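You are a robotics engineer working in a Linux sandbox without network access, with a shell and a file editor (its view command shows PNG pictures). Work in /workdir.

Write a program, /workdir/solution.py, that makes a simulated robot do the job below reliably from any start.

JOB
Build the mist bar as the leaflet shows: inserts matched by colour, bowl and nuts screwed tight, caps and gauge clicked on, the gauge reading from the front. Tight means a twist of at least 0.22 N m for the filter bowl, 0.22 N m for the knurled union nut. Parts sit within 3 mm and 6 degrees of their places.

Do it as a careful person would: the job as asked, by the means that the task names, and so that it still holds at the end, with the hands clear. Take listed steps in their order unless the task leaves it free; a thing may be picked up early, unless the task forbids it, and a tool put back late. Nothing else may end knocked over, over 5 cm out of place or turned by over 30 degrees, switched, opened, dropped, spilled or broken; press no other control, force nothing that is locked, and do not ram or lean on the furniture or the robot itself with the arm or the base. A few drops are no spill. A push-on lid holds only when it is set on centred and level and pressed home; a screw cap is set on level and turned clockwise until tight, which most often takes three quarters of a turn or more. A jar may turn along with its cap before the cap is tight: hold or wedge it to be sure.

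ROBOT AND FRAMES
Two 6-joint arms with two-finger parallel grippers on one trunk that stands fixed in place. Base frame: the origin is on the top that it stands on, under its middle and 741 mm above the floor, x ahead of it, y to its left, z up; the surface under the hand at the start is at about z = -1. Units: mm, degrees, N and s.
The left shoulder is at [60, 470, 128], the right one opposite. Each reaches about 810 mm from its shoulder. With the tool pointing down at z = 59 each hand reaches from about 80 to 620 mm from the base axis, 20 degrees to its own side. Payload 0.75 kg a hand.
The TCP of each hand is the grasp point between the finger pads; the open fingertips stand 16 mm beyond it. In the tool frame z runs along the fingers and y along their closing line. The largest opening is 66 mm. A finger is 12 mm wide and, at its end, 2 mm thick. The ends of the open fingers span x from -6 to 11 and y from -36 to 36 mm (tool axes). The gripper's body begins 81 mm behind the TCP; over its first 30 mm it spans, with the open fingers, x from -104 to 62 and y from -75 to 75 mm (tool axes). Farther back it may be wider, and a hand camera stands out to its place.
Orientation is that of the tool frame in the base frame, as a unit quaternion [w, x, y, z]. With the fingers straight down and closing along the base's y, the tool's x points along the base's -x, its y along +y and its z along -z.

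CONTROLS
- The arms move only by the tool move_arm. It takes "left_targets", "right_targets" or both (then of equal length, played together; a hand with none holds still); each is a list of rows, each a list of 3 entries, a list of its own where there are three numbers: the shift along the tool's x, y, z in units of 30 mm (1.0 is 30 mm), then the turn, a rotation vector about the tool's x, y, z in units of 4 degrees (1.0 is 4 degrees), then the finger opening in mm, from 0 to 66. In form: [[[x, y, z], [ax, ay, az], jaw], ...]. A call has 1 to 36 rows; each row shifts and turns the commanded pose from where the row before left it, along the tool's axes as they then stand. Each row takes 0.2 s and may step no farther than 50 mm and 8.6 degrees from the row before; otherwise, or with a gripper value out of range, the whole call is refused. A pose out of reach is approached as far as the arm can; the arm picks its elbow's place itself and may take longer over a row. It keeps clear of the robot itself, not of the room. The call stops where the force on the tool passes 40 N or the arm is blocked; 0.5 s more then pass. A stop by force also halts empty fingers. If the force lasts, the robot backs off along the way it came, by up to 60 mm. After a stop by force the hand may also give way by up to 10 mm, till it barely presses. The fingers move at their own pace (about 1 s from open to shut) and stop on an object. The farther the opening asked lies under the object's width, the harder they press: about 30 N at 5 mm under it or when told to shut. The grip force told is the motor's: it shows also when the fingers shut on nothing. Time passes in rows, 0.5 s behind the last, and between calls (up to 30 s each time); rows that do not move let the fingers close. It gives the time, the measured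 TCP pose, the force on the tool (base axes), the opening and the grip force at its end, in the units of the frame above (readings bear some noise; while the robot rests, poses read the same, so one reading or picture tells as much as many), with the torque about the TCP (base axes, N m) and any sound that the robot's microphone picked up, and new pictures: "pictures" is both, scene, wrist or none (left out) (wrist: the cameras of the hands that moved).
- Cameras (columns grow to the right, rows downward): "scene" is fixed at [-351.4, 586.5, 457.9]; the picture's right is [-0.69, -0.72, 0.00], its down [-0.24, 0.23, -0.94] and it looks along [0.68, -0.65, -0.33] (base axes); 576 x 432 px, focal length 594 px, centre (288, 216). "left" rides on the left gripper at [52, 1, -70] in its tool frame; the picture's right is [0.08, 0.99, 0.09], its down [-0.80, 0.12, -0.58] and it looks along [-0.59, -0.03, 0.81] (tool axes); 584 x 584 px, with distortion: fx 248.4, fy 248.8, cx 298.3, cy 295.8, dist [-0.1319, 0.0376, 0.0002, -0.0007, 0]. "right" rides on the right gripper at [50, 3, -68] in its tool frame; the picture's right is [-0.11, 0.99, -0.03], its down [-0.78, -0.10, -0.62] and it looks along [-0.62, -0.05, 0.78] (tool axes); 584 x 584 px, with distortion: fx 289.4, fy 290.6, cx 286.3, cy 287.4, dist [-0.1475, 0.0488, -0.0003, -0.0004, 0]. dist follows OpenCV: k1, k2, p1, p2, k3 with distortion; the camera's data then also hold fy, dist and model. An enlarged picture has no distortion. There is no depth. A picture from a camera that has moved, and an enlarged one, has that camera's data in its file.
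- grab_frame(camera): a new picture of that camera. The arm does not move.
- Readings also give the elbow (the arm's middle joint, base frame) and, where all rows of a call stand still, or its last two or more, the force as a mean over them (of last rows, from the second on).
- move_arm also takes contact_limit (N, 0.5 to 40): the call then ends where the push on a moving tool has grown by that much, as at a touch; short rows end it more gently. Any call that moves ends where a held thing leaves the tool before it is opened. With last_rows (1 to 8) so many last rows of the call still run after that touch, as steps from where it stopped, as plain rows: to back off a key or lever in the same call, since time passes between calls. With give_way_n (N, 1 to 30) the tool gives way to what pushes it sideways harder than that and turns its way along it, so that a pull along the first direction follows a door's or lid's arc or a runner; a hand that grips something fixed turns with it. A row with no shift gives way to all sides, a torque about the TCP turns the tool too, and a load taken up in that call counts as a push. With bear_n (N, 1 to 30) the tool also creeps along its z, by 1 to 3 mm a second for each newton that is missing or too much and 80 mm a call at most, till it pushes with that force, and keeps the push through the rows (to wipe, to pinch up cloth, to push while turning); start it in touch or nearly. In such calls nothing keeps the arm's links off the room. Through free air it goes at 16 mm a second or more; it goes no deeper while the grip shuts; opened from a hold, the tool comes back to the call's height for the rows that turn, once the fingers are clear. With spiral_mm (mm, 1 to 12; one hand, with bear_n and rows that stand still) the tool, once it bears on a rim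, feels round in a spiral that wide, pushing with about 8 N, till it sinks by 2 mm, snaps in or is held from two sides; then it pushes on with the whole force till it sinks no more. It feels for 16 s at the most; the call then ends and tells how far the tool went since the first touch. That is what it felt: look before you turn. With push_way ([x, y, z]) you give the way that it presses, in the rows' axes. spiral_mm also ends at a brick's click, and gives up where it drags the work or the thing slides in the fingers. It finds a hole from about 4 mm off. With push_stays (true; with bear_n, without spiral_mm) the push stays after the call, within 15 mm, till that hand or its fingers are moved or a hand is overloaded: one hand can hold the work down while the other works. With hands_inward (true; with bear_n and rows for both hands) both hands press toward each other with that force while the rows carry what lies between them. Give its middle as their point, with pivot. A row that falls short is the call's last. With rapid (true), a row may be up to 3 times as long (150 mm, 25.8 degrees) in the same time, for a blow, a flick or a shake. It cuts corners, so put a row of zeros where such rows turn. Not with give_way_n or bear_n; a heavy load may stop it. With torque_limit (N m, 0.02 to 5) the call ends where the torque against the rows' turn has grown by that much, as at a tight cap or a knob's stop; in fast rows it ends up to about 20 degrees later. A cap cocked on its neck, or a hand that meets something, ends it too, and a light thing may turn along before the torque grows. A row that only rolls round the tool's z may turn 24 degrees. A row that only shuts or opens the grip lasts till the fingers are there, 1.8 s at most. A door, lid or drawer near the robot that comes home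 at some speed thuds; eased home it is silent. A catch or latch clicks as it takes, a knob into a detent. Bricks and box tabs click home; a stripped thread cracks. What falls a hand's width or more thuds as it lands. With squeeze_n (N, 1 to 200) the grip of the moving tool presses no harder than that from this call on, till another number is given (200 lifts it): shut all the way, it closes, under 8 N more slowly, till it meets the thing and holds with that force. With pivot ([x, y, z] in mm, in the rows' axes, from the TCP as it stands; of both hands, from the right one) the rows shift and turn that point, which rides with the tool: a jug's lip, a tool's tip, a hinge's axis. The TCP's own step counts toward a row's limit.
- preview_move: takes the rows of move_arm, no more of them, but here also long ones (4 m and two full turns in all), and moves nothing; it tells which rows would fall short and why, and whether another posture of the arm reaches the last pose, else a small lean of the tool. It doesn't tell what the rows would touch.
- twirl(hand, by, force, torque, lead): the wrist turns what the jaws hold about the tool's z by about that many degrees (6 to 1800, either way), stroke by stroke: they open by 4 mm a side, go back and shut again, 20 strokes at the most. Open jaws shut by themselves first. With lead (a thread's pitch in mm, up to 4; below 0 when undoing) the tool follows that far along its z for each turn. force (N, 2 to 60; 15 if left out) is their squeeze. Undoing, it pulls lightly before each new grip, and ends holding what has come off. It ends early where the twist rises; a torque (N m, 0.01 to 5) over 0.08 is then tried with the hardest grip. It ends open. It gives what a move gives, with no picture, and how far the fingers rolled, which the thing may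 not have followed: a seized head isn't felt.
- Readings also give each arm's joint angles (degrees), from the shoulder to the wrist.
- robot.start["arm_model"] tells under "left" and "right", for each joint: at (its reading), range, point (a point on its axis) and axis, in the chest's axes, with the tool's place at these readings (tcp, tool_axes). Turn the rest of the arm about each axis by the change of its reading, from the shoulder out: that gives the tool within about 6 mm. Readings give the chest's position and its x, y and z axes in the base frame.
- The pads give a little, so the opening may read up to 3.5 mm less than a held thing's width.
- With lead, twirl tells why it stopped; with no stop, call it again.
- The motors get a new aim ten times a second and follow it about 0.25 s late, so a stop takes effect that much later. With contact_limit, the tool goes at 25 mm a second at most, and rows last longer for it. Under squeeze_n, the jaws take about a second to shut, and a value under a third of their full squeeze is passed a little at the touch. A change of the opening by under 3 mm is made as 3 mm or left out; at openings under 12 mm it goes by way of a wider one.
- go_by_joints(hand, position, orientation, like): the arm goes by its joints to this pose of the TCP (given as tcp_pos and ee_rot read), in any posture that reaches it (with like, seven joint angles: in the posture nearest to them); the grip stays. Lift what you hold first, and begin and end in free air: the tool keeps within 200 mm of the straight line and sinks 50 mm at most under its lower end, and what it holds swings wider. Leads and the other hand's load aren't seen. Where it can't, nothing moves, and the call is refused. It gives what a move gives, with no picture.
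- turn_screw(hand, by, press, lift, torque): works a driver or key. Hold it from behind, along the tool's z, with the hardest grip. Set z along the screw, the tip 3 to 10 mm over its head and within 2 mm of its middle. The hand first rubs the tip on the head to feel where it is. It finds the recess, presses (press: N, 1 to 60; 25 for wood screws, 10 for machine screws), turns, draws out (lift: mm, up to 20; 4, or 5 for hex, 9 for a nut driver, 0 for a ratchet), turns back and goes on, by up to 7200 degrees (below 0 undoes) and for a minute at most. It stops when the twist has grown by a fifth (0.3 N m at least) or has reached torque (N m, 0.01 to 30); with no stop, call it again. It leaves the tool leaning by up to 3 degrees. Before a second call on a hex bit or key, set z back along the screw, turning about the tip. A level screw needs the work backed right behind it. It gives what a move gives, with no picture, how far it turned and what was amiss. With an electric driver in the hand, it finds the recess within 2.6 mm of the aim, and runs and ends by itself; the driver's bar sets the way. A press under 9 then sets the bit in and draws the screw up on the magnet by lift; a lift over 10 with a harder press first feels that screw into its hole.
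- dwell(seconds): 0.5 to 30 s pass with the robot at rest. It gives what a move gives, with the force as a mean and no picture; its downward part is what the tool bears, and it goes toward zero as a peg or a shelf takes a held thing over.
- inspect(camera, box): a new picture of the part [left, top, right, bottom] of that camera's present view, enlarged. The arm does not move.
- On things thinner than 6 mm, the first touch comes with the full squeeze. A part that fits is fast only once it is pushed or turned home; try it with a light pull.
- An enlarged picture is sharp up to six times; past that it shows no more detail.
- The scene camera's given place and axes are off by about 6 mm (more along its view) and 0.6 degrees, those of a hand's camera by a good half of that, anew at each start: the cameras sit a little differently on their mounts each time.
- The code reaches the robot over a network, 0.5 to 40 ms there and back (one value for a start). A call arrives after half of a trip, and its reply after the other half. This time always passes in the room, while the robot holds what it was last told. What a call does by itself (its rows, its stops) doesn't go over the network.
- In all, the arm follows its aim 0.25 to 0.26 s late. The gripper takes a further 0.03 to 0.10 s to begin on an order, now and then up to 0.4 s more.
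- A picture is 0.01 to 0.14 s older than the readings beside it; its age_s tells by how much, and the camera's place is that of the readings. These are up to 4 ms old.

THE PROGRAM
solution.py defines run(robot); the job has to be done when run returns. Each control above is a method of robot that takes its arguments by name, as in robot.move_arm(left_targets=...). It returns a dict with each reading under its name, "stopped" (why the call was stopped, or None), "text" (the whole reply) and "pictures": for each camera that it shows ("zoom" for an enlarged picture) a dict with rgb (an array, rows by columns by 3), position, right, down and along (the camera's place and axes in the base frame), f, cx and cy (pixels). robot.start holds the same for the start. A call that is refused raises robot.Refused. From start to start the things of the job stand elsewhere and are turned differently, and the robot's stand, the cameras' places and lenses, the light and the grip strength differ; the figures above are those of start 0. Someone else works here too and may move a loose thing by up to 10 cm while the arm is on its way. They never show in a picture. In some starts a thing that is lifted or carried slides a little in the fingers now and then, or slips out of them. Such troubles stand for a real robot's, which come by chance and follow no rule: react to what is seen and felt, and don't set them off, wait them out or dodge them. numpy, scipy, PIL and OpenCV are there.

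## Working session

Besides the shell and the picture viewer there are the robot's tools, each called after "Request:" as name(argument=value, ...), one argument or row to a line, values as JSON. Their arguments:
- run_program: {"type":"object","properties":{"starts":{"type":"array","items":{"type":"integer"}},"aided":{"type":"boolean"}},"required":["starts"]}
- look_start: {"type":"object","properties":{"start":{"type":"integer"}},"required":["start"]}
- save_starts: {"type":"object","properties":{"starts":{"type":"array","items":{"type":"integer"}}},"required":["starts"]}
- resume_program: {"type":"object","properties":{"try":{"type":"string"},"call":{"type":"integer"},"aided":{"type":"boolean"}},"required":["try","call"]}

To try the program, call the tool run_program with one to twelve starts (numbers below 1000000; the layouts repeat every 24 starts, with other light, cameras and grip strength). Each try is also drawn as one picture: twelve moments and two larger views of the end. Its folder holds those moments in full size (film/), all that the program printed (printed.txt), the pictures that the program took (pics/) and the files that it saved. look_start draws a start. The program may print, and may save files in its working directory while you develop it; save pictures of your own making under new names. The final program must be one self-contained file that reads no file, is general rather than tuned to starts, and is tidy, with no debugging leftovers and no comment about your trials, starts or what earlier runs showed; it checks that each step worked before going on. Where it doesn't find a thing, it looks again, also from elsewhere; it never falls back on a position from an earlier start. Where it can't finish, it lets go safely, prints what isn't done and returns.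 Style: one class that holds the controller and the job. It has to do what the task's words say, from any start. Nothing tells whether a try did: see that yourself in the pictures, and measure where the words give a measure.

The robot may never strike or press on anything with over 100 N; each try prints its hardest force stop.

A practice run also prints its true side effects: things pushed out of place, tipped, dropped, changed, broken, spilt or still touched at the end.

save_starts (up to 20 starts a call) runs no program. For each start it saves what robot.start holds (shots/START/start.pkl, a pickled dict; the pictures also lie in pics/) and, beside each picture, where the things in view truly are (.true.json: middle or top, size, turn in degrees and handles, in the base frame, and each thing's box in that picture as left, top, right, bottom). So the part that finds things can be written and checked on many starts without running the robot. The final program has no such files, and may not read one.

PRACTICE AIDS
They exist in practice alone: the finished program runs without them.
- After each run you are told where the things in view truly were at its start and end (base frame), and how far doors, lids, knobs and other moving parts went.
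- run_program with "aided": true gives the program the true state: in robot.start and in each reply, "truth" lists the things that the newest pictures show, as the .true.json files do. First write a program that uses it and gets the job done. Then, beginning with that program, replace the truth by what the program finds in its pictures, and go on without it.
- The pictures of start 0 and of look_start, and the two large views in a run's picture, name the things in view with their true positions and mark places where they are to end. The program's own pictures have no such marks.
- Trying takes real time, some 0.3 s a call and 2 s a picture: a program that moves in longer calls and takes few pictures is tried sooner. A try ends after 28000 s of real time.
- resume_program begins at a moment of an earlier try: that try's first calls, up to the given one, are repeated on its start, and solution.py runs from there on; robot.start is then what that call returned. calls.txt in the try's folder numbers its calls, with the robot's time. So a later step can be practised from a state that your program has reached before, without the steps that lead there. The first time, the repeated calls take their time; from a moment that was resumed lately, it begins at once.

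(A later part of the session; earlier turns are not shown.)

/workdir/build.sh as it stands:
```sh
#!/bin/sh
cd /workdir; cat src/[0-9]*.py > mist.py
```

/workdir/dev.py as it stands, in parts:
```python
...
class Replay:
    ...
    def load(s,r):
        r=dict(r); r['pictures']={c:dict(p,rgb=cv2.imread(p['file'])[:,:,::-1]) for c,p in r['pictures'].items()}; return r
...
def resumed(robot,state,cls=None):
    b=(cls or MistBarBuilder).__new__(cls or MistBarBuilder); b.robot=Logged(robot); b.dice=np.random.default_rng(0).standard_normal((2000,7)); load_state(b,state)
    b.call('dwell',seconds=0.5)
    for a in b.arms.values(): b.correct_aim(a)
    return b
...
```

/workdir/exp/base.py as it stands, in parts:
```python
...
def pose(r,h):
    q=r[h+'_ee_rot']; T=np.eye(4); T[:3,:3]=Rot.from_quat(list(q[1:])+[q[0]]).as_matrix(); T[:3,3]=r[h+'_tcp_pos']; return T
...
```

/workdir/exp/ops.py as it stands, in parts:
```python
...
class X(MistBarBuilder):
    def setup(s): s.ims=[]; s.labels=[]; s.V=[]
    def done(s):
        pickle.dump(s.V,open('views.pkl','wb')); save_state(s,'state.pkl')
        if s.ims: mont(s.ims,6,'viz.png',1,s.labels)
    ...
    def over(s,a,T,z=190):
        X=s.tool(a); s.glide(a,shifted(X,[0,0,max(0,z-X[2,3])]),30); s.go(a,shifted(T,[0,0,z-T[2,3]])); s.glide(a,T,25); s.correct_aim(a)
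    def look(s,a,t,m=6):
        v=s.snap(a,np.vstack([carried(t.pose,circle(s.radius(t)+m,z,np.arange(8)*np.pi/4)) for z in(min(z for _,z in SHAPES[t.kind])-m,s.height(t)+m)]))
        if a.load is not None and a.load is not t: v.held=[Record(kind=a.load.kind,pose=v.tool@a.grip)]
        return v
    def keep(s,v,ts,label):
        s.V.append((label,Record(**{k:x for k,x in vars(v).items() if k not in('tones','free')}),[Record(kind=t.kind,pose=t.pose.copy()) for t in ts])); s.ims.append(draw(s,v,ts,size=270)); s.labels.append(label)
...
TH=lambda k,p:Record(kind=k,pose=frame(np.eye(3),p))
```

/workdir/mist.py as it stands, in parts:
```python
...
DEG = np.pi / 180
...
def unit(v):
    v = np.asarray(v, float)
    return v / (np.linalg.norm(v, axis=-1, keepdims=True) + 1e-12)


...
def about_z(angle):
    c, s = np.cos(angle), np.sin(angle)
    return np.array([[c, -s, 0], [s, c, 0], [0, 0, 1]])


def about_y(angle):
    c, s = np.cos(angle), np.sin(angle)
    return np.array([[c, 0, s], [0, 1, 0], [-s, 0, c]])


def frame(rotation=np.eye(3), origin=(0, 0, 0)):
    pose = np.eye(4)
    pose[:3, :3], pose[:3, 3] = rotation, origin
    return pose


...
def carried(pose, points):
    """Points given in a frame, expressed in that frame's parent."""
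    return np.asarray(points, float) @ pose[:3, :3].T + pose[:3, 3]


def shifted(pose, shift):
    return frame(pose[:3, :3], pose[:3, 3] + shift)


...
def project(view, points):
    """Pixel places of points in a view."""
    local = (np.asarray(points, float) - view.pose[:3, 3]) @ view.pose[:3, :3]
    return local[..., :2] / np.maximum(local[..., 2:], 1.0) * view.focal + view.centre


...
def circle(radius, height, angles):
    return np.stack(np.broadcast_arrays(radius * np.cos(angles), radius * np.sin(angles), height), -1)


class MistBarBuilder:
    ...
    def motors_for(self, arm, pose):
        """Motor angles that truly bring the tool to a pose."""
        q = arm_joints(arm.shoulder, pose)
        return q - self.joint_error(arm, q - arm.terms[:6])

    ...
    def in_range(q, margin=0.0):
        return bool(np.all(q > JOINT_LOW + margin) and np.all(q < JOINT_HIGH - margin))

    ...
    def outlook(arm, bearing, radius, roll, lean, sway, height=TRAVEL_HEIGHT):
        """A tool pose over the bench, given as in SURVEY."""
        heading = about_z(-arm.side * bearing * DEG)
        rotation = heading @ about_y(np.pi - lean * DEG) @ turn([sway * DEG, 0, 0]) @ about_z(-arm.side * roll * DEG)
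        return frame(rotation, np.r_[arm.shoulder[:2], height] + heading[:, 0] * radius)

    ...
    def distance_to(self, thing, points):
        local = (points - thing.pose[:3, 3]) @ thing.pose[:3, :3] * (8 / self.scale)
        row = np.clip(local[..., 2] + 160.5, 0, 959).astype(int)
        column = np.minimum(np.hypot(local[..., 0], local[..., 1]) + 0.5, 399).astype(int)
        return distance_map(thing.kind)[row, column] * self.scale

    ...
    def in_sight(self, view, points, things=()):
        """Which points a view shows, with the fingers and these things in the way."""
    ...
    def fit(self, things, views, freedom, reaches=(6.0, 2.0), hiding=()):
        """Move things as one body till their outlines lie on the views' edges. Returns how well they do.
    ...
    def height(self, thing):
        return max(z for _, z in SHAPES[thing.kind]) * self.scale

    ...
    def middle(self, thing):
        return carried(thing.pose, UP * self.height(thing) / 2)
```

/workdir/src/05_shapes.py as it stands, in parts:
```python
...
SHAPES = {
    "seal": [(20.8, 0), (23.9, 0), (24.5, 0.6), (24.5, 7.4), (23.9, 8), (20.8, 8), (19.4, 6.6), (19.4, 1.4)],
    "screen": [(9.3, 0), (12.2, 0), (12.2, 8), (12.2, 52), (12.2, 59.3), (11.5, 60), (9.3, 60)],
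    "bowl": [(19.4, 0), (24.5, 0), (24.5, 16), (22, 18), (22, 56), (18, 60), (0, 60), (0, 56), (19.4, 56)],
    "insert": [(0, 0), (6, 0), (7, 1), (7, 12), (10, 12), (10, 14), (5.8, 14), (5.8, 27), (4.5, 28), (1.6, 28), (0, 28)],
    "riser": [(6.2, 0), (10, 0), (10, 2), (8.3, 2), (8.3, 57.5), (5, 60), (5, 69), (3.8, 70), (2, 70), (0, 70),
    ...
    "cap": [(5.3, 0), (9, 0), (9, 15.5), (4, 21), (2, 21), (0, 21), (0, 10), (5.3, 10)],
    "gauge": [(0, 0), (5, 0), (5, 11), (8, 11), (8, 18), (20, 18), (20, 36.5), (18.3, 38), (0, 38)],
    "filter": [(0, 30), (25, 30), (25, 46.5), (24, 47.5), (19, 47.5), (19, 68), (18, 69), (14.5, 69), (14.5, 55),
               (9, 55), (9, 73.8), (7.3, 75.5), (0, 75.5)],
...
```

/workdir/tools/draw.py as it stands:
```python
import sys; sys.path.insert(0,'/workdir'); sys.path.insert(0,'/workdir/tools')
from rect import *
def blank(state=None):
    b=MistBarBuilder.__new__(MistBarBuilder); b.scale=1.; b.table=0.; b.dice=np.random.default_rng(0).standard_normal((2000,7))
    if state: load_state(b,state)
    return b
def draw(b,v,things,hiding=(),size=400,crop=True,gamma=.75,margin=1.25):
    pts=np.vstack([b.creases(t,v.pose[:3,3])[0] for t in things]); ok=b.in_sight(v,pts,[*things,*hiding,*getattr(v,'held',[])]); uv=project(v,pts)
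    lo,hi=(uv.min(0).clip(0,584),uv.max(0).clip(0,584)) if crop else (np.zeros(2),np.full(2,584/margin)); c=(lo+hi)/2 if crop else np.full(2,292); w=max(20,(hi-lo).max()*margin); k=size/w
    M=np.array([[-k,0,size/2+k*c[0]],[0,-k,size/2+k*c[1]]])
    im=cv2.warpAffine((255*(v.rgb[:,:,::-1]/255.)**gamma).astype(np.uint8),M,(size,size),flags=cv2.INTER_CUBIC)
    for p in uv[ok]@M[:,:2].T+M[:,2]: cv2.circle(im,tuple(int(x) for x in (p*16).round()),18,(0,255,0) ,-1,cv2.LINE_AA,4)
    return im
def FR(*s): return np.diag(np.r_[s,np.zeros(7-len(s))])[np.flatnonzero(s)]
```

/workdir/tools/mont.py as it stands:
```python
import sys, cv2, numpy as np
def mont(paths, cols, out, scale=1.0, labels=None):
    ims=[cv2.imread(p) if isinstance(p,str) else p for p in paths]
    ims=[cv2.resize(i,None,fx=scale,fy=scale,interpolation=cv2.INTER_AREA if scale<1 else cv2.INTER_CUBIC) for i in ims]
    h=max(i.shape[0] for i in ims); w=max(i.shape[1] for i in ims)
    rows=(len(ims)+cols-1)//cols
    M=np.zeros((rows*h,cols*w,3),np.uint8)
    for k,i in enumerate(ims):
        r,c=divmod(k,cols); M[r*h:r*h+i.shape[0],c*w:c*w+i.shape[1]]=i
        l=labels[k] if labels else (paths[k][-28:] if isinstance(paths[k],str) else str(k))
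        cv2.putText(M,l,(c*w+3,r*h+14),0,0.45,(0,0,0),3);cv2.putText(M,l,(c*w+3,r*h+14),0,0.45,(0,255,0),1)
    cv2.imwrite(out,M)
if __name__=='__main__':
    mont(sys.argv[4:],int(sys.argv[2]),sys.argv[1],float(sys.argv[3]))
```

```bash
cd /workdir && d=$(ls -d runs/* | tail -1); echo $d; cat $d/out.txt; cp $d/viz.png viz/a.png
```

```text
runs/014_start0
far insert 0.48 [ 248.61 -218.95   10.06]
near 0.41 [ 248.56 -218.92    9.85]
9 at dx [ 0.07 -0.36  0.93] rot [ 0.04 -0.   -0.29] F [0.9, 1.4, 3.9] [-0.15, 0.16, -0.01] o 25.9 0.0 {}
10 shut dx [-0.34 -0.73 -0.27] rot [-0.13  0.15 -0.18] F [-0.7, -0.7, 3.8] [0.01, -0.05, -0.03] o 10.8 18.3 {}
11 lift dx [-1.4  -1.34 47.82] rot [-0.54  0.27 -0.01] F [-0.6, 0.0, -6.8] [0.18, -0.13, -0.03] o 10.8 18.6 {}
inhand insert 0.4 [ 1.11  0.14 32.23] [ 0.62 -0.34 32.47] [1.66 0.05]
inhand insert 0.48 [ 0.62 -0.34 32.47] [ 1.01 -0.32 31.67] [ 1.79 -0.02]
host 0.46 [ 275.11 -101.3    -2.32]
26 hoverTrue dx [-0.22 -0.35  0.64] rot [ 0.12 -0.16 -0.01] F [-5.6, -8.6, -1.9] [-0.05, -0.08, 0.03] o 10.8 18.8 {}
27 enter dx [0.53 1.12 5.45] rot [ 0.46 -0.27  0.08] F [-5.0, -8.4, 9.5] [0.08, 0.05, 0.0] o 10.8 18.2 {}
28 seat dx [0.88 1.33 6.15] rot [ 0.45 -0.2   0.03] F [0.2, 0.1, 22.0] [-0.24, 0.25, -0.03] o 10.8 18.5 {}
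29 press3 dx [0.22 0.53 1.74] rot [ 0.58 -0.25  0.01] F [-0.6, 0.2, 13.6] [-0.2, 0.06, 0.04] o 10.8 18.4 {}
30 press6 dx [0.3  0.41 0.85] rot [ 0.5  -0.18 -0.  ] F [-0.6, -1.9, 15.8] [-0.01, -0.04, 0.02] o 10.8 18.5 {}
31 eased dx [0.39 0.42 0.73] rot [ 0.45 -0.23  0.02] F [-4.9, -7.4, 2.8] [0.2, 0.01, -0.03] o 10.8 18.3 {}
inhand insert 0.41 [ 1.01 -0.32 31.67] [ 1.97 -0.4  29.2 ] [2.8  0.33]
height [ 0.02 -0.24 54.51]
33 open dx [0.61 0.22 0.81] rot [ 0.33 -0.37  0.08] F [-3.5, -8.0, -0.9] [0.13, -0.01, 0.01] o 25.9 0.1 {}
35 up dx [ 0.48  0.74 34.09] rot [ 0.41 -0.24  0.05] F [1.0, 1.7, -3.5] [-0.05, -0.04, 0.0] o 65.9 0.1 {}
result insert 0.51 [ 0.25 -0.32 54.73]
far riser 0.45 [354.84 -62.06   0.92]
near 0.47 [354.56 -62.06   1.05]
50 at dx [-0.02 -0.37 -0.1 ] rot [-0.33 -0.08  0.04] F [-1.5, -2.4, -4.6] [0.2, -0.07, 0.03] o 30.8 0.1 {}
51 shut dx [ 0.08 -0.17  0.29] rot [-0.31 -0.1   0.04] F [1.6, 3.1, -0.3] [0.08, -0.02, 0.02] o 15.7 18.2 {}
52 lift dx [-1.1  -0.26 48.58] rot [-0.13  0.24 -0.01] F [-0.9, -1.7, -4.5] [0.18, -0.1, -0.02] o 15.7 18.3 {}
inhand riser 0.39 [ 1.74  0.4  52.3 ] [ 1.57  0.12 52.44] [ 1.42 -0.28]
inhand riser 0.36 [ 1.57  0.12 52.44] [-0.07 -0.4  55.77] [ 0.49 -0.25]
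host 0.38 [ 275.29 -101.33   -2.47]
61 hoverTrue dx [-0.37 -0.39  0.36] rot [ 0.12 -0.16  0.09] F [-2.0, -2.9, 1.8] [-0.15, 0.14, -0.03] o 15.7 18.8 {}
62 enter dx [-0.14 -0.27 -0.94] rot [-0.12 -0.03  0.12] F [0.5, 3.0, 4.6] [-0.16, 0.08, -0.03] o 15.7 18.6 {}
63 seat dx [ 0.33 -0.24  0.8 ] rot [-0.04  0.33 -0.18] F [1.1, 3.0, 8.8] [-0.25, 0.09, -0.01] o 15.7 18.2 {}
64 press3 dx [0.37 0.37 0.79] rot [ 0.28  0.19 -0.28] F [3.7, 5.1, 17.1] [-0.25, 0.14, 0.03] o 15.7 17.8 {}
65 press6 dx [-0.15 -0.04 -0.4 ] rot [ 0.16  0.3  -0.28] F [1.3, 4.5, 16.5] [-0.08, 0.15, 0.04] o 15.7 18.4 {}
66 eased dx [-0.14 -0.02 -0.41] rot [ 0.14  0.15 -0.28] F [-0.2, 0.9, 8.4] [-0.04, 0.14, -0.04] o 15.7 18.0 {}
inhand riser 0.36 [-0.07 -0.4  55.77] [ 0.45 -0.7  54.8 ] [0.3  0.18]
height [-0.07 -0.71 65.7 ]
68 open dx [ 0.06 -0.12 -0.41] rot [ 0.11  0.08 -0.27] F [0.1, -0.2, 2.3] [-0.01, 0.04, -0.02] o 30.8 0.1 {}
70 up dx [-1.09 -1.84 31.23] rot [-0.35  0.47 -0.29] F [0.0, 3.5, -3.4] [-0.04, -0.05, -0.02] o 65.6 0.2 {}
result riser 0.38 [-0.84 -1.47 69.19]
far nut 0.37 [ 348.   -242.7     9.13]
near 0.34 [ 348.03 -242.18    8.68]
87 at dx [0.39 0.69 0.75] rot [ 0.03 -0.17 -0.02] F [1.1, 1.1, 2.3] [-0.06, 0.07, -0.02] o 43.7 0.0 {}
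88 shut dx [0.6  0.39 0.75] rot [ 0.04 -0.16  0.09] F [-0.5, 2.0, 2.7] [-0.03, -0.02, -0.02] o 31.1 17.2 {}
89 lift dx [-0.59 -1.38 47.18] rot [ 0.01  0.21 -0.21] F [-0.2, -0.3, -5.7] [0.17, -0.13, -0.04] o 31.1 17.7 {}
inhand nut 0.38 [ 0.77  0.09 22.75] [ 0.48 -0.39 22.97] [-0.02 -0.16]
inhand nut 0.38 [ 0.48 -0.39 22.97] [ 0.47 -0.42 22.98] [-0.04 -0.1 ]
host 0.35 [ 275.46 -100.85   -2.31]
107 hoverFalse dx [-1.58 -0.75 -3.08] rot [-0.68  0.43  0.08] F [7.4, 6.7, -2.4] [0.07, -0.19, 0.04] o 29.7 16.2 {}
108 enter dx [-2.26 -0.96  3.52] rot [ 0.04  0.19 -0.03] F [9.8, 10.4, 5.9] [-0.18, -0.04, 0.04] o 29.7 16.1 {}
109 seat dx [-4.09 -0.31 55.86] rot [-0.22  0.57  0.11] F [0.3, 0.1, -0.5] [0.06, -0.11, 0.02] o 15.9 17.1 {'stopped': 'stopped in row 4 (right hand): the held thing left the tool; the commanded pose is now the measured one', 'stopped in row 4 (right hand)': 'the held thing left the tool; the commanded pose is now the measured one'}
110 press3 dx [-3.48 -0.13 55.77] rot [-0.05  0.58 -0.03] F [1.5, 2.6, 1.5] [0.08, 0.0, 0.0] o 15.9 16.6 {}
111 press6 dx [-3.7  -0.55 55.74] rot [-0.23  0.56 -0.04] F [2.4, 2.3, 4.0] [-0.16, 0.13, -0.01] o 15.9 17.0 {}
112 eased dx [-3.7  -0.55 55.74] rot [-0.23  0.56 -0.04] F [0.2, -0.9, 2.9] [-0.07, 0.09, 0.02] o 15.9 16.6 {}
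inhand nut 0.11 [ 0.47 -0.42 22.98] [ 0.64 -0.33 26.34] [-4.8  -0.37]
height [ -4.08  -1.   105.61]
```

View /workdir/viz/a.png

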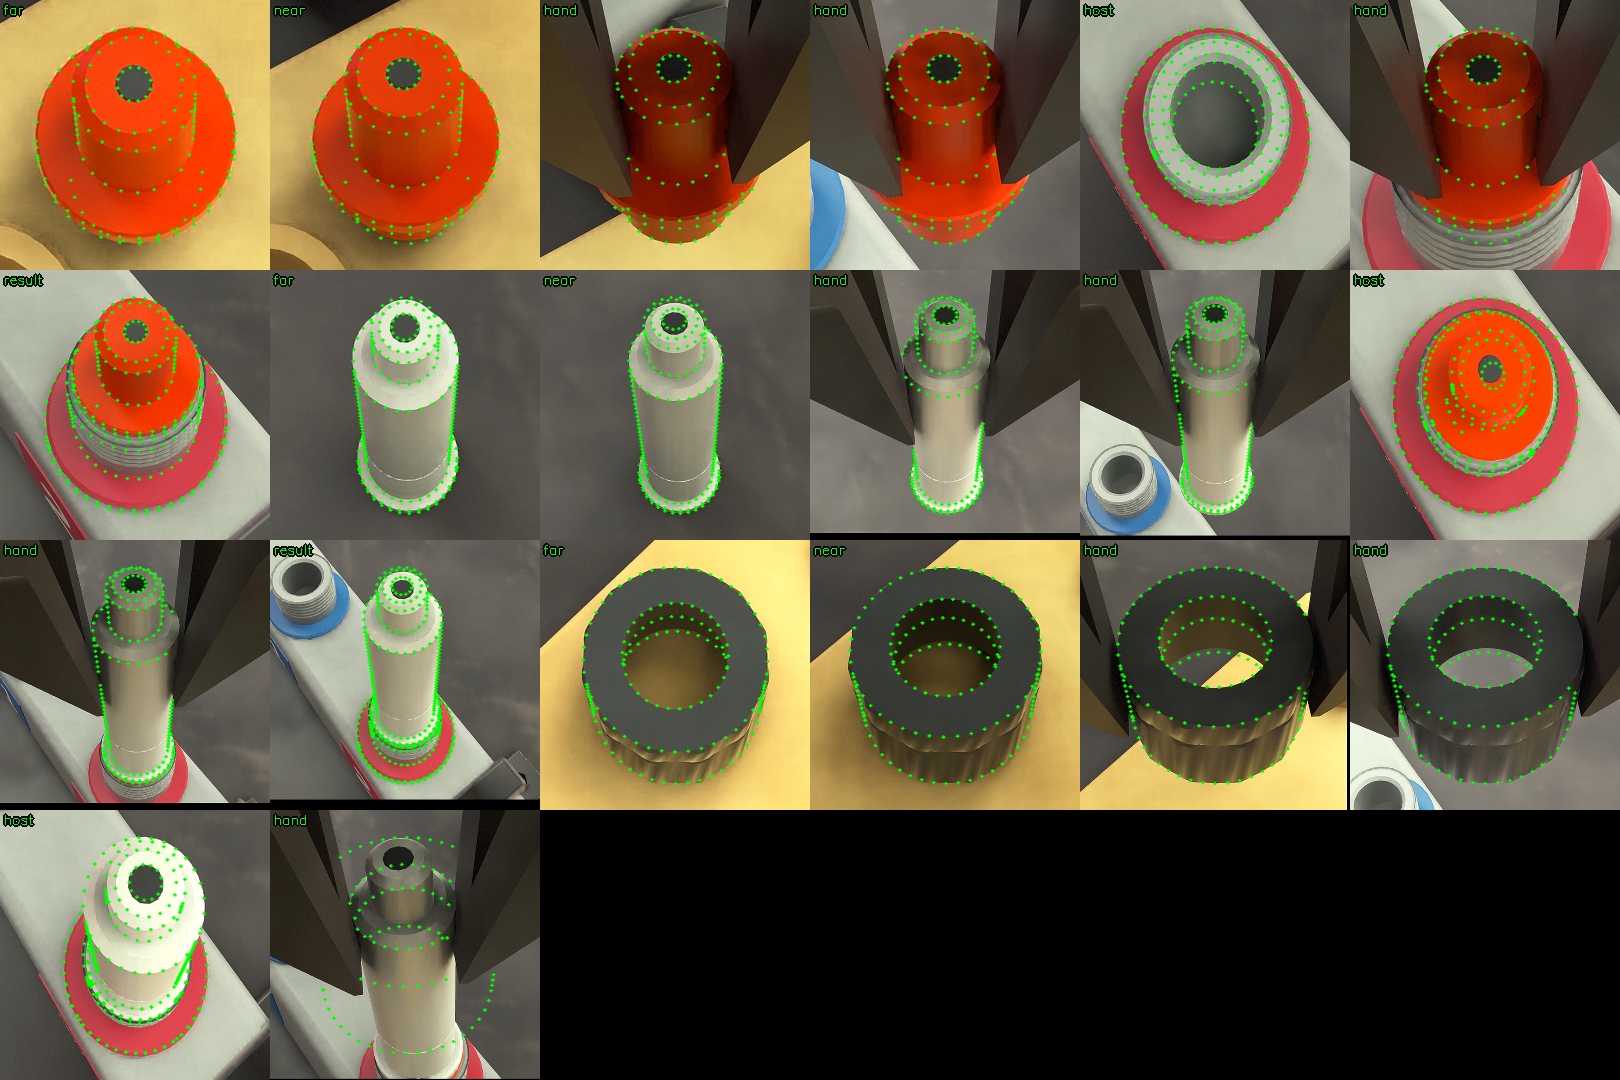

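```bash
cd /workdir
cat > solution.py <<'E'
import sys; sys.path.insert(0,'/workdir/exp')
from ops import *
def run(robot):
    b=resumed(robot,'/workdir/state/s0.pkl',X); b.setup(); L,R=b.arms['left'],b.arms['right']; L.jaw=R.jaw=66
    def orbit(a,t,shots):
        lo=min(z for _,z in SHAPES[t.kind]); c=carried(t.pose,UP*(lo+b.height(t))/2)
        for dyaw,elev,dist in shots:
            az=np.arctan2(*(c-a.shoulder)[1::-1])+dyaw*DEG
            T=frame(about_z(az)@about_y(np.pi-(90-elev-36)*DEG),c-about_z(az)@[np.cos(elev*DEG),0,-np.sin(elev*DEG)]*(dist-87))
            if not b.in_range(b.motors_for(a,T)) or not b.in_range(b.motors_for(a,shifted(T,[0,0,170-T[2,3]]))): P('skip',t.kind,dyaw,elev); continue
            b.over(a,T,170); v=b.look(a,t,5); b.keep(v,[t],t.kind)
    try:
        orbit(R,TH('port',[275,-163.5,0]),[(-35,25,240),(35,25,240),(0,45,180),(-30,62,160),(30,85,160)])
        orbit(R,TH('riser',[156,-39,0]),[(-20,18,270),(-35,25,250),(0,45,200),(-30,62,180),(0,85,170)])
        orbit(R,TH('insert',[200,-339,9.5]),[(-40,25,250),(30,25,250),(0,45,180),(-30,62,160),(30,85,160)])
        orbit(R,TH('cap',[243,-349,9.5]),[(25,25,250),(55,25,250),(0,45,180),(-30,62,160),(30,85,160)])
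        orbit(R,TH('nut',[313.5,-373,9.5]),[(0,25,250),(50,25,250),(0,45,180),(-30,62,160),(30,85,160)])
        b.over(R,b.outlook(R,0,260,0,0,0),250)
        orbit(L,TH('filter',[274,88.4,-.5]),[(35,25,240),(-40,28,240),(0,45,190),(-30,62,170),(30,85,170)])
        orbit(L,TH('socket',[274.2,21,-.5]),[(45,28,240),(20,45,180),(-30,62,160),(30,80,160)])
        orbit(L,TH('gauge',[324.2,144.6,-.5]),[(10,18,290),(-30,25,260),(0,45,200),(-30,62,190),(30,85,190)])
        orbit(L,TH('screen',[431.5,162.5,-.5]),[(0,25,260),(-40,25,260),(0,45,190),(-30,62,170),(30,85,170)])
        orbit(L,TH('seal',[218,323,19]),[(-100,30,250),(60,30,250),(0,50,190),(-30,62,170),(30,85,170)])
        t=TH('bowl',[301,354,3]); orbit(L,t,[(-83,30,250),(97,30,250),(7,35,240),(7,60,200),(-40,85,190),(-120,50,210),(50,50,210)])
    finally: b.done()
E
```

```text
(no output)
```

Request:
resume_program(
  try="010_start0",
  call=48,
)

```text
start 0: the program ran to its end; ended at 435 s after 216 calls; force stops 0; side effects: none; picture: runs/015_start0/film.png
truly, at the start (base frame, mm): filter seal middle [212.0, 324.0, 23.0], turned -161.0 degrees; filter screen middle [427.0, 164.0, 29.0], turned 101.0 degrees; flow insert middle [198.0, -338.0, 23.0], turned -68.0 degrees; riser tube middle [351.0, -60.0, 34.0], turned -122.0 degrees; flow insert middle [246.0, -218.0, 23.0], turned -67.0 degrees; riser tube middle [154.0, -38.0, 34.0], turned 45.0 degrees; flow insert middle [211.0, -279.0, 23.0], turned -130.0 degrees; riser tube middle [528.0, -279.0, 34.0], turned -95.0 degrees; filter bowl middle [295.0, 355.0, 33.0], turned -109.0 degrees; pressure gauge middle [319.0, 146.0, 18.0], turned -30.0 degrees; knurled union nut middle [346.0, -241.0, 19.0], turned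 122.0 degrees; mist cap middle [282.0, -235.0, 19.0], turned -11.0 degrees; knurled union nut middle [326.0, -311.0, 19.0], turned -35.0 degrees; mist cap middle [274.0, -293.0, 19.0], turned 137.0 degrees; knurled union nut middle [312.0, -372.0, 19.0], turned 91.0 degrees; mist cap middle [241.0, -348.0, 19.0], turned -161.0 degrees
truly, at the end (base frame, mm): filter seal middle [212.0, 324.0, 23.0], turned -161.0 degrees; filter screen middle [427.0, 164.0, 29.0], turned 101.0 degrees; flow insert middle [198.0, -338.0, 23.0], turned -68.0 degrees; riser tube middle [351.0, -60.0, 34.0], turned -122.0 degrees; flow insert middle [246.0, -218.0, 23.0], turned -67.0 degrees; riser tube middle [154.0, -38.0, 34.0], turned 45.0 degrees; flow insert middle [211.0, -279.0, 23.0], turned -130.0 degrees; riser tube middle [528.0, -279.0, 34.0], turned -95.0 degrees; filter bowl middle [295.0, 355.0, 33.0], turned -109.0 degrees; pressure gauge middle [319.0, 146.0, 18.0], turned -30.0 degrees; knurled union nut middle [346.0, -241.0, 19.0], turned 122.0 degrees; mist cap middle [282.0, -235.0, 19.0], turned -11.0 degrees; knurled union nut middle [326.0, -311.0, 19.0], turned -35.0 degrees; mist cap middle [274.0, -293.0, 19.0], turned 137.0 degrees; knurled union nut middle [312.0, -372.0, 19.0], turned 91.0 degrees; mist cap middle [241.0, -348.0, 19.0], turned -161.0 degrees
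```

```bash
cd /workdir && d=$(ls -d runs/* | tail -1); echo $d; cat $d/out.txt; python tools/mont.py viz/a.png 4 0.65 $(ls $d/pics/*zoom.png | sort -V | tail -7)
```

```text
runs/015_start0
skip riser 0 85
skip socket 30 80
skip screen 30 85
```

View /workdir/viz/a.png

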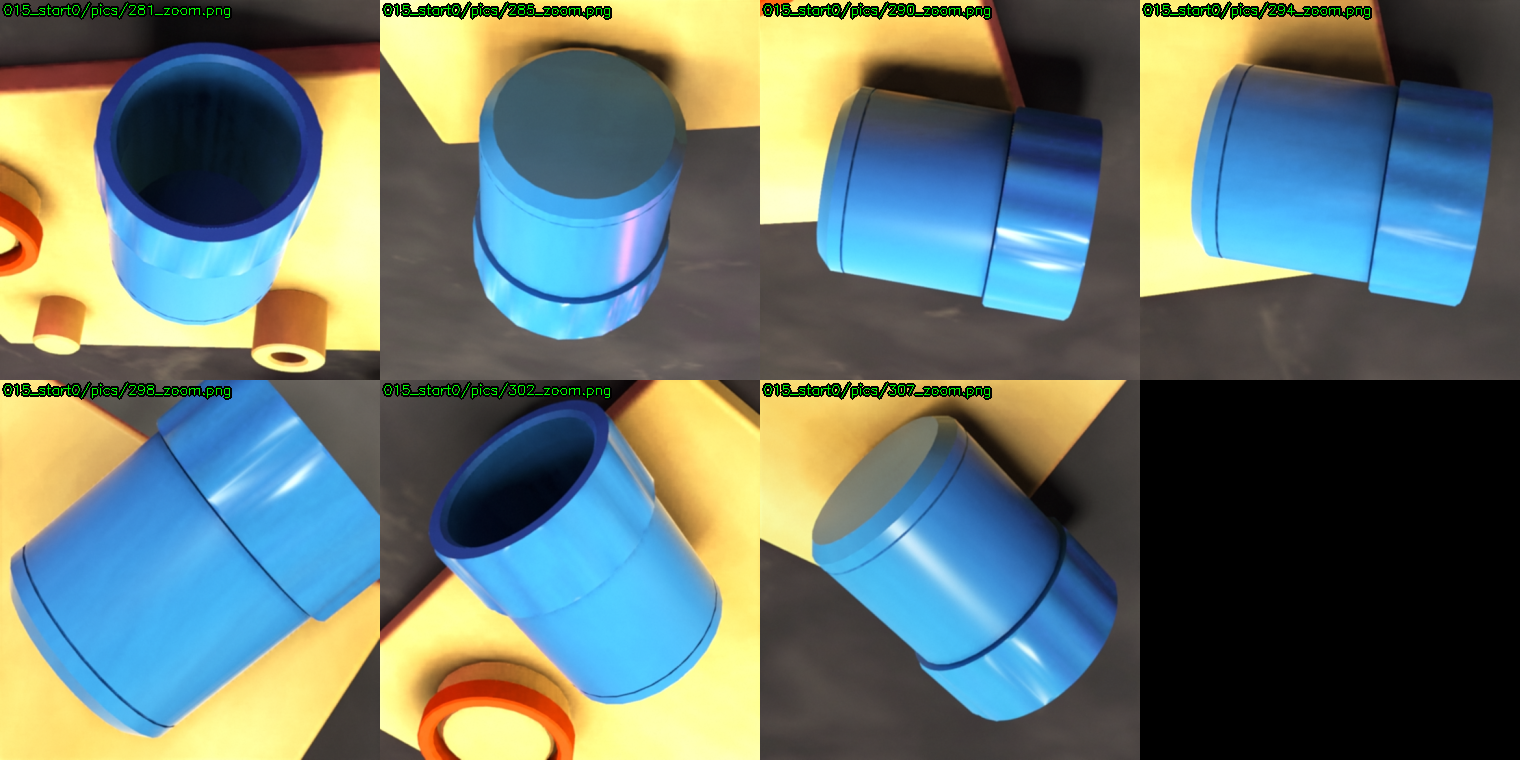

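```bash
cd /workdir && cat > tools/hough.py <<'E'
import sys; sys.path.insert(0,'/workdir/tools')
from draw import *
from scipy.ndimage import maximum_filter
V=pickle.load(open('/workdir/runs/015_start0/views.pkl','rb')); b=blank(); ims=[]; lab=[]
for kind in sys.argv[1:] or SHAPES:
    vs=[v for l,v,t in V if l==kind]; t=[t[0] for l,v,t in V if l==kind][0]
    if kind=='bowl':
        best=[]
        for yaw in range(0,360,30):
            R=about_z(yaw*DEG)@about_y(np.pi/2); u=Record(kind=kind,pose=frame(R,np.array([301,354,33])-R[:,2]*30)); best.append((b.fit([u],vs,FR(4,4,2,.1,.1,.2),(12,6,2)),yaw,u))
        t=max(best)[2]; print(max(best)[:2],t.pose[:3,2],b.middle(t))
    else: print(kind,b.fit([t],vs,FR(2,2,1),(4,1.5)),t.pose[:3,3])
    prof=np.array(SHAPES[kind]); rs=np.arange(1,prof[:,0].max()+2,.1); zs=np.arange(prof[:,1].min()-2,prof[:,1].max()+2,.1)
    near=np.abs(b.distance_to(Record(kind=kind,pose=np.eye(4)),np.stack(np.broadcast_arrays(rs[None],0,zs[:,None]),-1)))<2.5
    iz,ir=np.nonzero(near); S=np.zeros(len(iz)); N=np.zeros(len(iz))
    dense=np.vstack([np.linspace(p,q,200) for p,q in zip(prof,np.roll(prof,-1,0)) if p[0]+q[0]>0]); from scipy.spatial import cKDTree; foot=cKDTree(dense).query(np.c_[rs[ir],zs[iz]])[1]
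    ang=np.linspace(0,2*np.pi,60,endpoint=False)
    for v in vs:
        u=Record(kind=kind,pose=t.pose.copy()); d=unit(b.middle(u)-v.pose[:3,3]); e1=unit(np.cross(d,[0,.01,1])); F=np.zeros((2,7)); F[0,:3]=e1*.4; F[1,:3]=np.cross(d,e1)*.4
        sc=b.fit([u],[v],F,(1.,)); print('  %.2f'%sc,u.pose[:3,3]-t.pose[:3,3],end='')
        im=cv2.GaussianBlur(v.tones,(0,0),1.3); gx,gy=cv2.Sobel(im,-1,1,0)/4,cv2.Sobel(im,-1,0,1)/4
        vis=b.in_sight(v,carried(u.pose,circle(dense[:,:1],dense[:,1:],ang)).reshape(-1,3),[u]).reshape(-1,60)[foot]
        p=project(v,carried(u.pose,circle(rs[ir,None],zs[iz,None],ang))); tg=unit(project(v,carried(u.pose,circle(rs[ir,None],zs[iz,None],ang+.01)))-p)
        for k in range(0,len(p),30000):
            s=slice(k,k+30000); m=p[s].astype(np.float32); X,Y=cv2.remap(gx,m,None,1),cv2.remap(gy,m,None,1)
            g=np.maximum(0,np.linalg.norm(X*tg[s,:,1:]-Y*tg[s,:,:1],axis=2)-2*np.linalg.norm(X*tg[s,:,:1]+Y*tg[s,:,1:],axis=2)); S[s]+=(g/(g+.5)*vis[s]).sum(1); N[s]+=vis[s].sum(1)
    H=np.zeros(near.shape); H[iz,ir]=S/(N+15); pk=np.argwhere((H==maximum_filter(H,9))&(H>.16)); print('\n  peaks',' '.join('(%.1f,%.1f):%.2f'%(rs[c],zs[r],H[r,c]) for r,c in pk))
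    im=cv2.applyColorMap((np.clip(H/.55,0,1)*255).astype(np.uint8),cv2.COLORMAP_INFERNO); cv2.polylines(im,[((prof-[rs[0],zs[0]])*10).round().astype(np.int32)],True,(0,255,0),1); ims.append(im[::-1].copy()); lab.append(kind)
h=max(i.shape[0] for i in ims); cv2.imwrite('/workdir/viz/a.png',np.hstack([np.pad(i,((h-i.shape[0],0),(0,4),(0,0))) for i in ims]))
E
sed -i 's/"bowl": .*/"bowl": [(20.8, 0), (24.3, 0), (24.3, 18), (22.5, 18), (22.5, 54), (22.5, 57), (19.5, 60), (0, 60), (0, 54),\n             (19.4, 54), (19.4, 1.4)],/; s/(5, 11), (8, 11), (8, 18), (20, 18)/(5, 12), (8, 12), (8, 20), (20, 20)/; s/(0, 30), (25, 30)/(0, 35), (25, 35)/' src/05_shapes.py; ./build.sh; python tools/hough.py
```

```text
seal 0.39849054319690774 [218.21 323.2   18.44]
  0.48 [ 0.04 -0.02 -0.03]  0.48 [-0.03  0.1  -0.  ]  0.48 [ 0.18 -0.07  0.16]  0.46 [-0.04  0.02 -0.02]  0.37 [-0.03  0.24 -0.01]
  peaks (24.4,0.6):0.69 (19.5,1.5):0.53 (20.9,1.7):0.51 (19.9,2.4):0.56 (17.0,4.0):0.80 (24.6,4.9):0.20 (21.0,5.8):0.37 (19.5,6.7):0.70 (22.2,6.9):0.17 (24.4,7.3):0.77 (17.1,7.8):0.30 (20.8,7.9):0.58 (19.1,8.9):0.33 (22.6,9.0):0.22 (23.8,9.6):0.28 (19.4,9.9):0.29
screen 0.22210688457456948 [432.19 162.21  -0.99]
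  0.26 [-0.06 -0.12  0.07]  0.30 [-0.06  0.17 -0.39]  0.23 [-0.06  0.03 -0.07]  0.21 [-0.42  0.16 -0.16]
  peaks (12.4,0.9):0.71 (12.4,8.2):0.61 (6.9,28.2):0.17 (9.2,30.1):0.18 (8.7,30.8):0.17 (8.5,31.3):0.18 (8.1,31.8):0.18 (6.9,33.8):0.18 (12.6,52.0):0.60 (8.7,53.9):0.20 (7.7,54.2):0.21 (7.1,54.4):0.21 (9.1,56.3):0.16 (10.9,58.6):0.32 (9.2,58.7):0.58 (12.4,59.3):0.63 (11.6,60.3):0.44 (7.4,61.6):0.19
(0.31330789154408917, 240) [-0.33 -0.94 -0.06] [302.22 354.16  32.41]
  0.36 [ 0.2  -0.08  0.01]  0.38 [-0.65  0.14 -0.15]  0.43 [ 0.11 -0.61  0.44]  0.45 [ 0.08 -0.1   0.07]  0.51 [-0.15  0.09 -0.01]  0.43 [-0.07  0.06  0.02]  0.44 [0.   0.07 0.03]
  peaks (18.4,-0.9):0.24 (23.8,0.0):0.73 (20.7,0.2):0.58 (19.5,1.5):0.58 (21.7,2.4):0.23 (19.8,4.1):0.20 (19.7,6.0):0.19 (20.8,6.8):0.17 (20.1,8.7):0.25 (21.0,10.6):0.21 (21.6,12.2):0.20 (21.1,18.0):0.26 (22.8,18.3):0.18 (21.6,18.6):0.25 (23.8,20.1):0.61 (22.2,20.2):0.55 (22.4,20.7):0.54 (22.5,53.4):0.53 (22.4,54.1):0.55 (22.4,57.0):0.59 (18.7,58.0):0.21 (23.2,59.0):0.25 (19.3,60.0):0.68
insert 0.20036294369117819 [ 200.44 -337.69    8.12]
  0.36 [0.17 0.76 0.37]  0.38 [-0.86  0.39  0.16]  0.36 [ 0.13 -0.19 -0.03]  0.33 [-0.38  0.25 -0.18]  0.31 [-0.02  0.05  0.  ]
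  peaks (7.5,-2.0):0.26 (4.9,2.3):0.22 (6.1,3.0):0.26 (5.2,3.2):0.26 (6.7,3.7):0.28 (8.4,4.8):0.36 (6.0,5.3):0.39 (9.4,5.4):0.37 (7.0,6.6):0.47 (8.7,6.8):0.52 (7.6,7.1):0.49 (5.7,8.9):0.24 (10.2,9.6):0.27 (10.9,9.7):0.25 (4.7,10.5):0.41 (7.9,10.5):0.32 (10.1,12.1):0.63 (10.1,13.8):0.75 (5.8,13.9):0.58 (5.9,15.4):0.20 (6.0,17.7):0.21 (6.0,19.3):0.21 (6.1,20.2):0.21 (6.1,21.1):0.21 (6.1,22.8):0.20 (6.1,24.4):0.18 (4.4,25.6):0.24 (1.5,26.3):0.16 (5.9,26.8):0.61 (1.7,28.1):0.76 (4.6,28.1):0.54 (5.9,28.8):0.17 (3.5,28.9):0.18 (4.6,29.6):0.17 (1.7,29.7):0.28
riser 0.3093884205470247 [158.42 -37.55  -0.95]
  0.32 [0.07 0.02 0.16]  0.37 [-0.07  0.   -0.11]  0.35 [ 0.14 -0.43 -0.38]  0.33 [ 0.11 -0.19 -0.03]
  peaks (10.2,1.2):0.71 (8.0,1.7):0.46 (10.3,3.1):0.81 (8.4,3.9):0.68 (8.5,7.0):0.16 (8.6,18.0):0.61 (8.4,18.6):0.59 (4.5,57.4):0.22 (8.4,58.5):0.77 (5.0,60.1):0.56 (1.0,67.7):0.28 (4.9,68.8):0.74 (2.2,70.0):0.77 (3.9,70.1):0.52 (1.2,71.8):0.17
nut 0.249556759108228 [ 312.98 -372.43    8.3 ]
  0.30 [-0.09 -0.77 -0.74]  0.50 [ 0.04 -0.02 -0.01]  0.49 [ 0.23 -0.1   0.19]  0.37 [0. 0. 0.]  0.31 [ 0.7  -0.03  0.05]
  peaks (14.9,-0.3):0.56 (16.0,0.4):0.46 (11.5,1.2):0.23 (10.8,2.0):0.20 (10.2,11.7):0.23 (9.3,12.1):0.29 (15.4,14.0):0.31 (9.0,14.6):0.34 (15.8,15.8):0.18 (8.8,16.3):0.17 (15.8,16.5):0.21 (15.8,18.0):0.21 (8.9,20.0):0.71 (15.3,20.0):0.64
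cap 0.3146615497296358 [ 243.12 -348.67    7.79]
  0.29 [-0.67  0.72  0.38]  0.38 [-0.41  0.22  0.43]  0.40 [-0.02  0.09  0.03]  0.47 [-0.03 -0.02 -0.02]  0.57 [ 0.03 -0.03  0.  ]
  peaks (9.0,0.0):0.66 (9.1,3.1):0.19 (9.1,4.0):0.18 (9.1,5.3):0.18 (8.7,6.5):0.17 (8.8,7.5):0.18 (8.9,10.3):0.41 (8.9,10.9):0.40 (9.0,15.9):0.61 (2.2,20.0):0.39 (2.2,20.9):0.73 (4.0,20.9):0.47
gauge 0.25857637242672954 [324.27 144.79  -0.61]
  0.43 [-0.14 -0.18  0.05]  0.37 [0.33 0.05 0.01]  0.32 [ 0.19  0.43 -0.23]  0.24 [ 0.5   0.42 -0.2 ]  0.33 [-0.04  0.39 -0.02]
  peaks (4.5,0.5):0.34 (3.0,10.3):0.35 (2.7,10.9):0.46 (5.3,10.9):0.40 (7.5,11.8):0.37 (7.5,12.5):0.41 (8.7,13.0):0.38 (5.9,14.6):0.29 (7.0,15.0):0.31 (8.3,15.4):0.35 (9.2,15.9):0.35 (19.7,19.5):0.47 (18.0,32.4):0.17 (18.7,35.9):0.36 (19.9,36.5):0.44 (2.0,38.0):0.73 (18.0,38.0):0.74
filter 0.24562852149697265 [273.76  88.9   -1.28]
  0.24 [-0.12 -0.12 -0.11]  0.28 [ 0.15 -0.08  0.08]  0.27 [-0.01  0.13 -0.11]  0.28 [-0.02 -0.3   0.16]  0.28 [-0.1   0.02 -0.01]
  peaks (24.5,34.6):0.25 (25.0,35.0):0.30 (25.2,38.5):0.16 (25.1,42.4):0.18 (22.7,45.1):0.17 (19.7,45.2):0.27 (25.1,45.4):0.37 (25.1,45.9):0.42 (22.4,46.7):0.21 (23.9,47.5):0.34 (24.9,48.3):0.63 (19.0,49.4):0.46 (23.6,49.5):0.29 (24.5,49.9):0.31 (14.1,52.7):0.27 (9.2,54.2):0.40 (11.8,54.7):0.17 (8.5,54.8):0.34 (9.2,57.0):0.37 (14.7,57.2):0.16 (17.6,58.6):0.39 (10.6,58.9):0.20 (14.7,59.4):0.20 (8.8,59.5):0.25 (15.7,59.5):0.33 (19.3,59.6):0.49 (18.6,59.8):0.47 (11.2,60.2):0.18 (17.6,60.6):0.40 (15.5,60.8):0.33 (11.4,60.9):0.18 (8.8,61.3):0.27 (19.2,61.5):0.47 (20.3,62.0):0.33 (19.0,62.1):0.47 (8.9,62.4):0.32 (17.7,62.7):0.44 (15.3,62.8):0.30 (6.7,63.0):0.20 (18.7,63.1):0.48 (8.9,63.2):0.36 (19.2,63.5):0.49 (18.6,63.8):0.46 (19.1,64.2):0.46 (17.5,64.6):0.43 (11.4,65.5):0.18 (19.2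,65.5):0.49 (18.4,65.6):0.50 (15.6,65.9):0.42 (6.7,66.0):0.25 (11.4,66.0):0.18 (19.1,66.2):0.48 (17.6,66.6):0.42 (9.0,66.8):0.43 (18.6,67.0):0.56 (6.7,67.5):0.28 (11.4,67.5):0.21 (15.4,67.9):0.57 (19.0,68.1):0.53 (14.2,68.2):0.68 (9.1,68.6):0.49 (18.7,68.9):0.58 (15.3,69.5):0.67 (14.2,70.3):0.35 (17.5,70.3):0.31 (19.3,71.0):0.22 (7.0,72.3):0.34 (9.0,73.3):0.69 (7.0,75.5):0.50 (8.4,76.0):0.24 (8.5,77.2):0.23
socket 0.2254423912469837 [274.09  21.18  -1.2 ]
  0.34 [ 0.   -0.04  0.02]  0.27 [ 0.14 -0.35  0.3 ]  0.24 [ 0.29  0.45 -0.23]
  peaks (10.8,44.5):0.51 (5.5,44.7):0.21 (4.4,46.6):0.21 (3.8,47.8):0.21 (3.2,48.9):0.20 (5.3,61.1):0.57 (9.5,61.3):0.20 (10.9,62.2):0.53 (6.8,62.8):0.43 (10.3,62.9):0.49 (8.8,64.0):0.16 (9.7,64.4):0.17
port 0.24811862084413797 [ 275.33 -163.36   -0.51]
  0.27 [0.11 0.54 0.51]  0.24 [-0.4  -0.05 -0.12]  0.30 [0.02 0.02 0.03]  0.28 [-0.29  0.14 -0.1 ]  0.29 [ 0.09 -0.1  -0.01]
  peaks (15.8,44.9):0.63 (7.3,45.0):0.23 (15.9,46.5):0.61 (10.9,47.0):0.48 (6.8,48.2):0.24 (9.1,48.3):0.17 (13.6,48.5):0.17 (15.5,48.5):0.25 (9.0,48.9):0.16 (15.4,49.4):0.24 (8.9,49.8):0.16 (8.8,50.5):0.16 (11.1,51.0):0.19 (8.5,52.5):0.17 (10.4,52.6):0.47 (11.2,53.0):0.54 (11.2,53.6):0.53 (8.3,53.8):0.17 (9.2,54.5):0.31 (10.5,54.7):0.47 (11.3,55.0):0.49 (11.2,55.6):0.51 (9.3,56.0):0.32 (7.9,56.4):0.22 (10.4,56.6):0.47 (11.3,57.0):0.47 (5.8,57.2):0.18 (11.2,57.6):0.48 (10.5,58.6):0.49 (11.0,59.5):0.50 (8.6,60.2):0.22 (10.4,60.5):0.50 (11.1,60.9):0.52 (8.5,61.3):0.29 (11.1,61.5):0.54 (13.2,61.8):0.19 (7.2,61.9):0.73 (13.1,62.5):0.18 (11.0,62.8):0.57 (8.2,62.9):0.51 (5.0,63.0):0.18 (10.5,63.1):0.55 (7.2,63.5):0.30 (9.3,63.7):0.28 (12.8,63.7):0.19 (6.3,63.8):0.21 (8.2,64.1):0.27 (6.2,64.5):0.18 (7.2,64.6):0.26
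```

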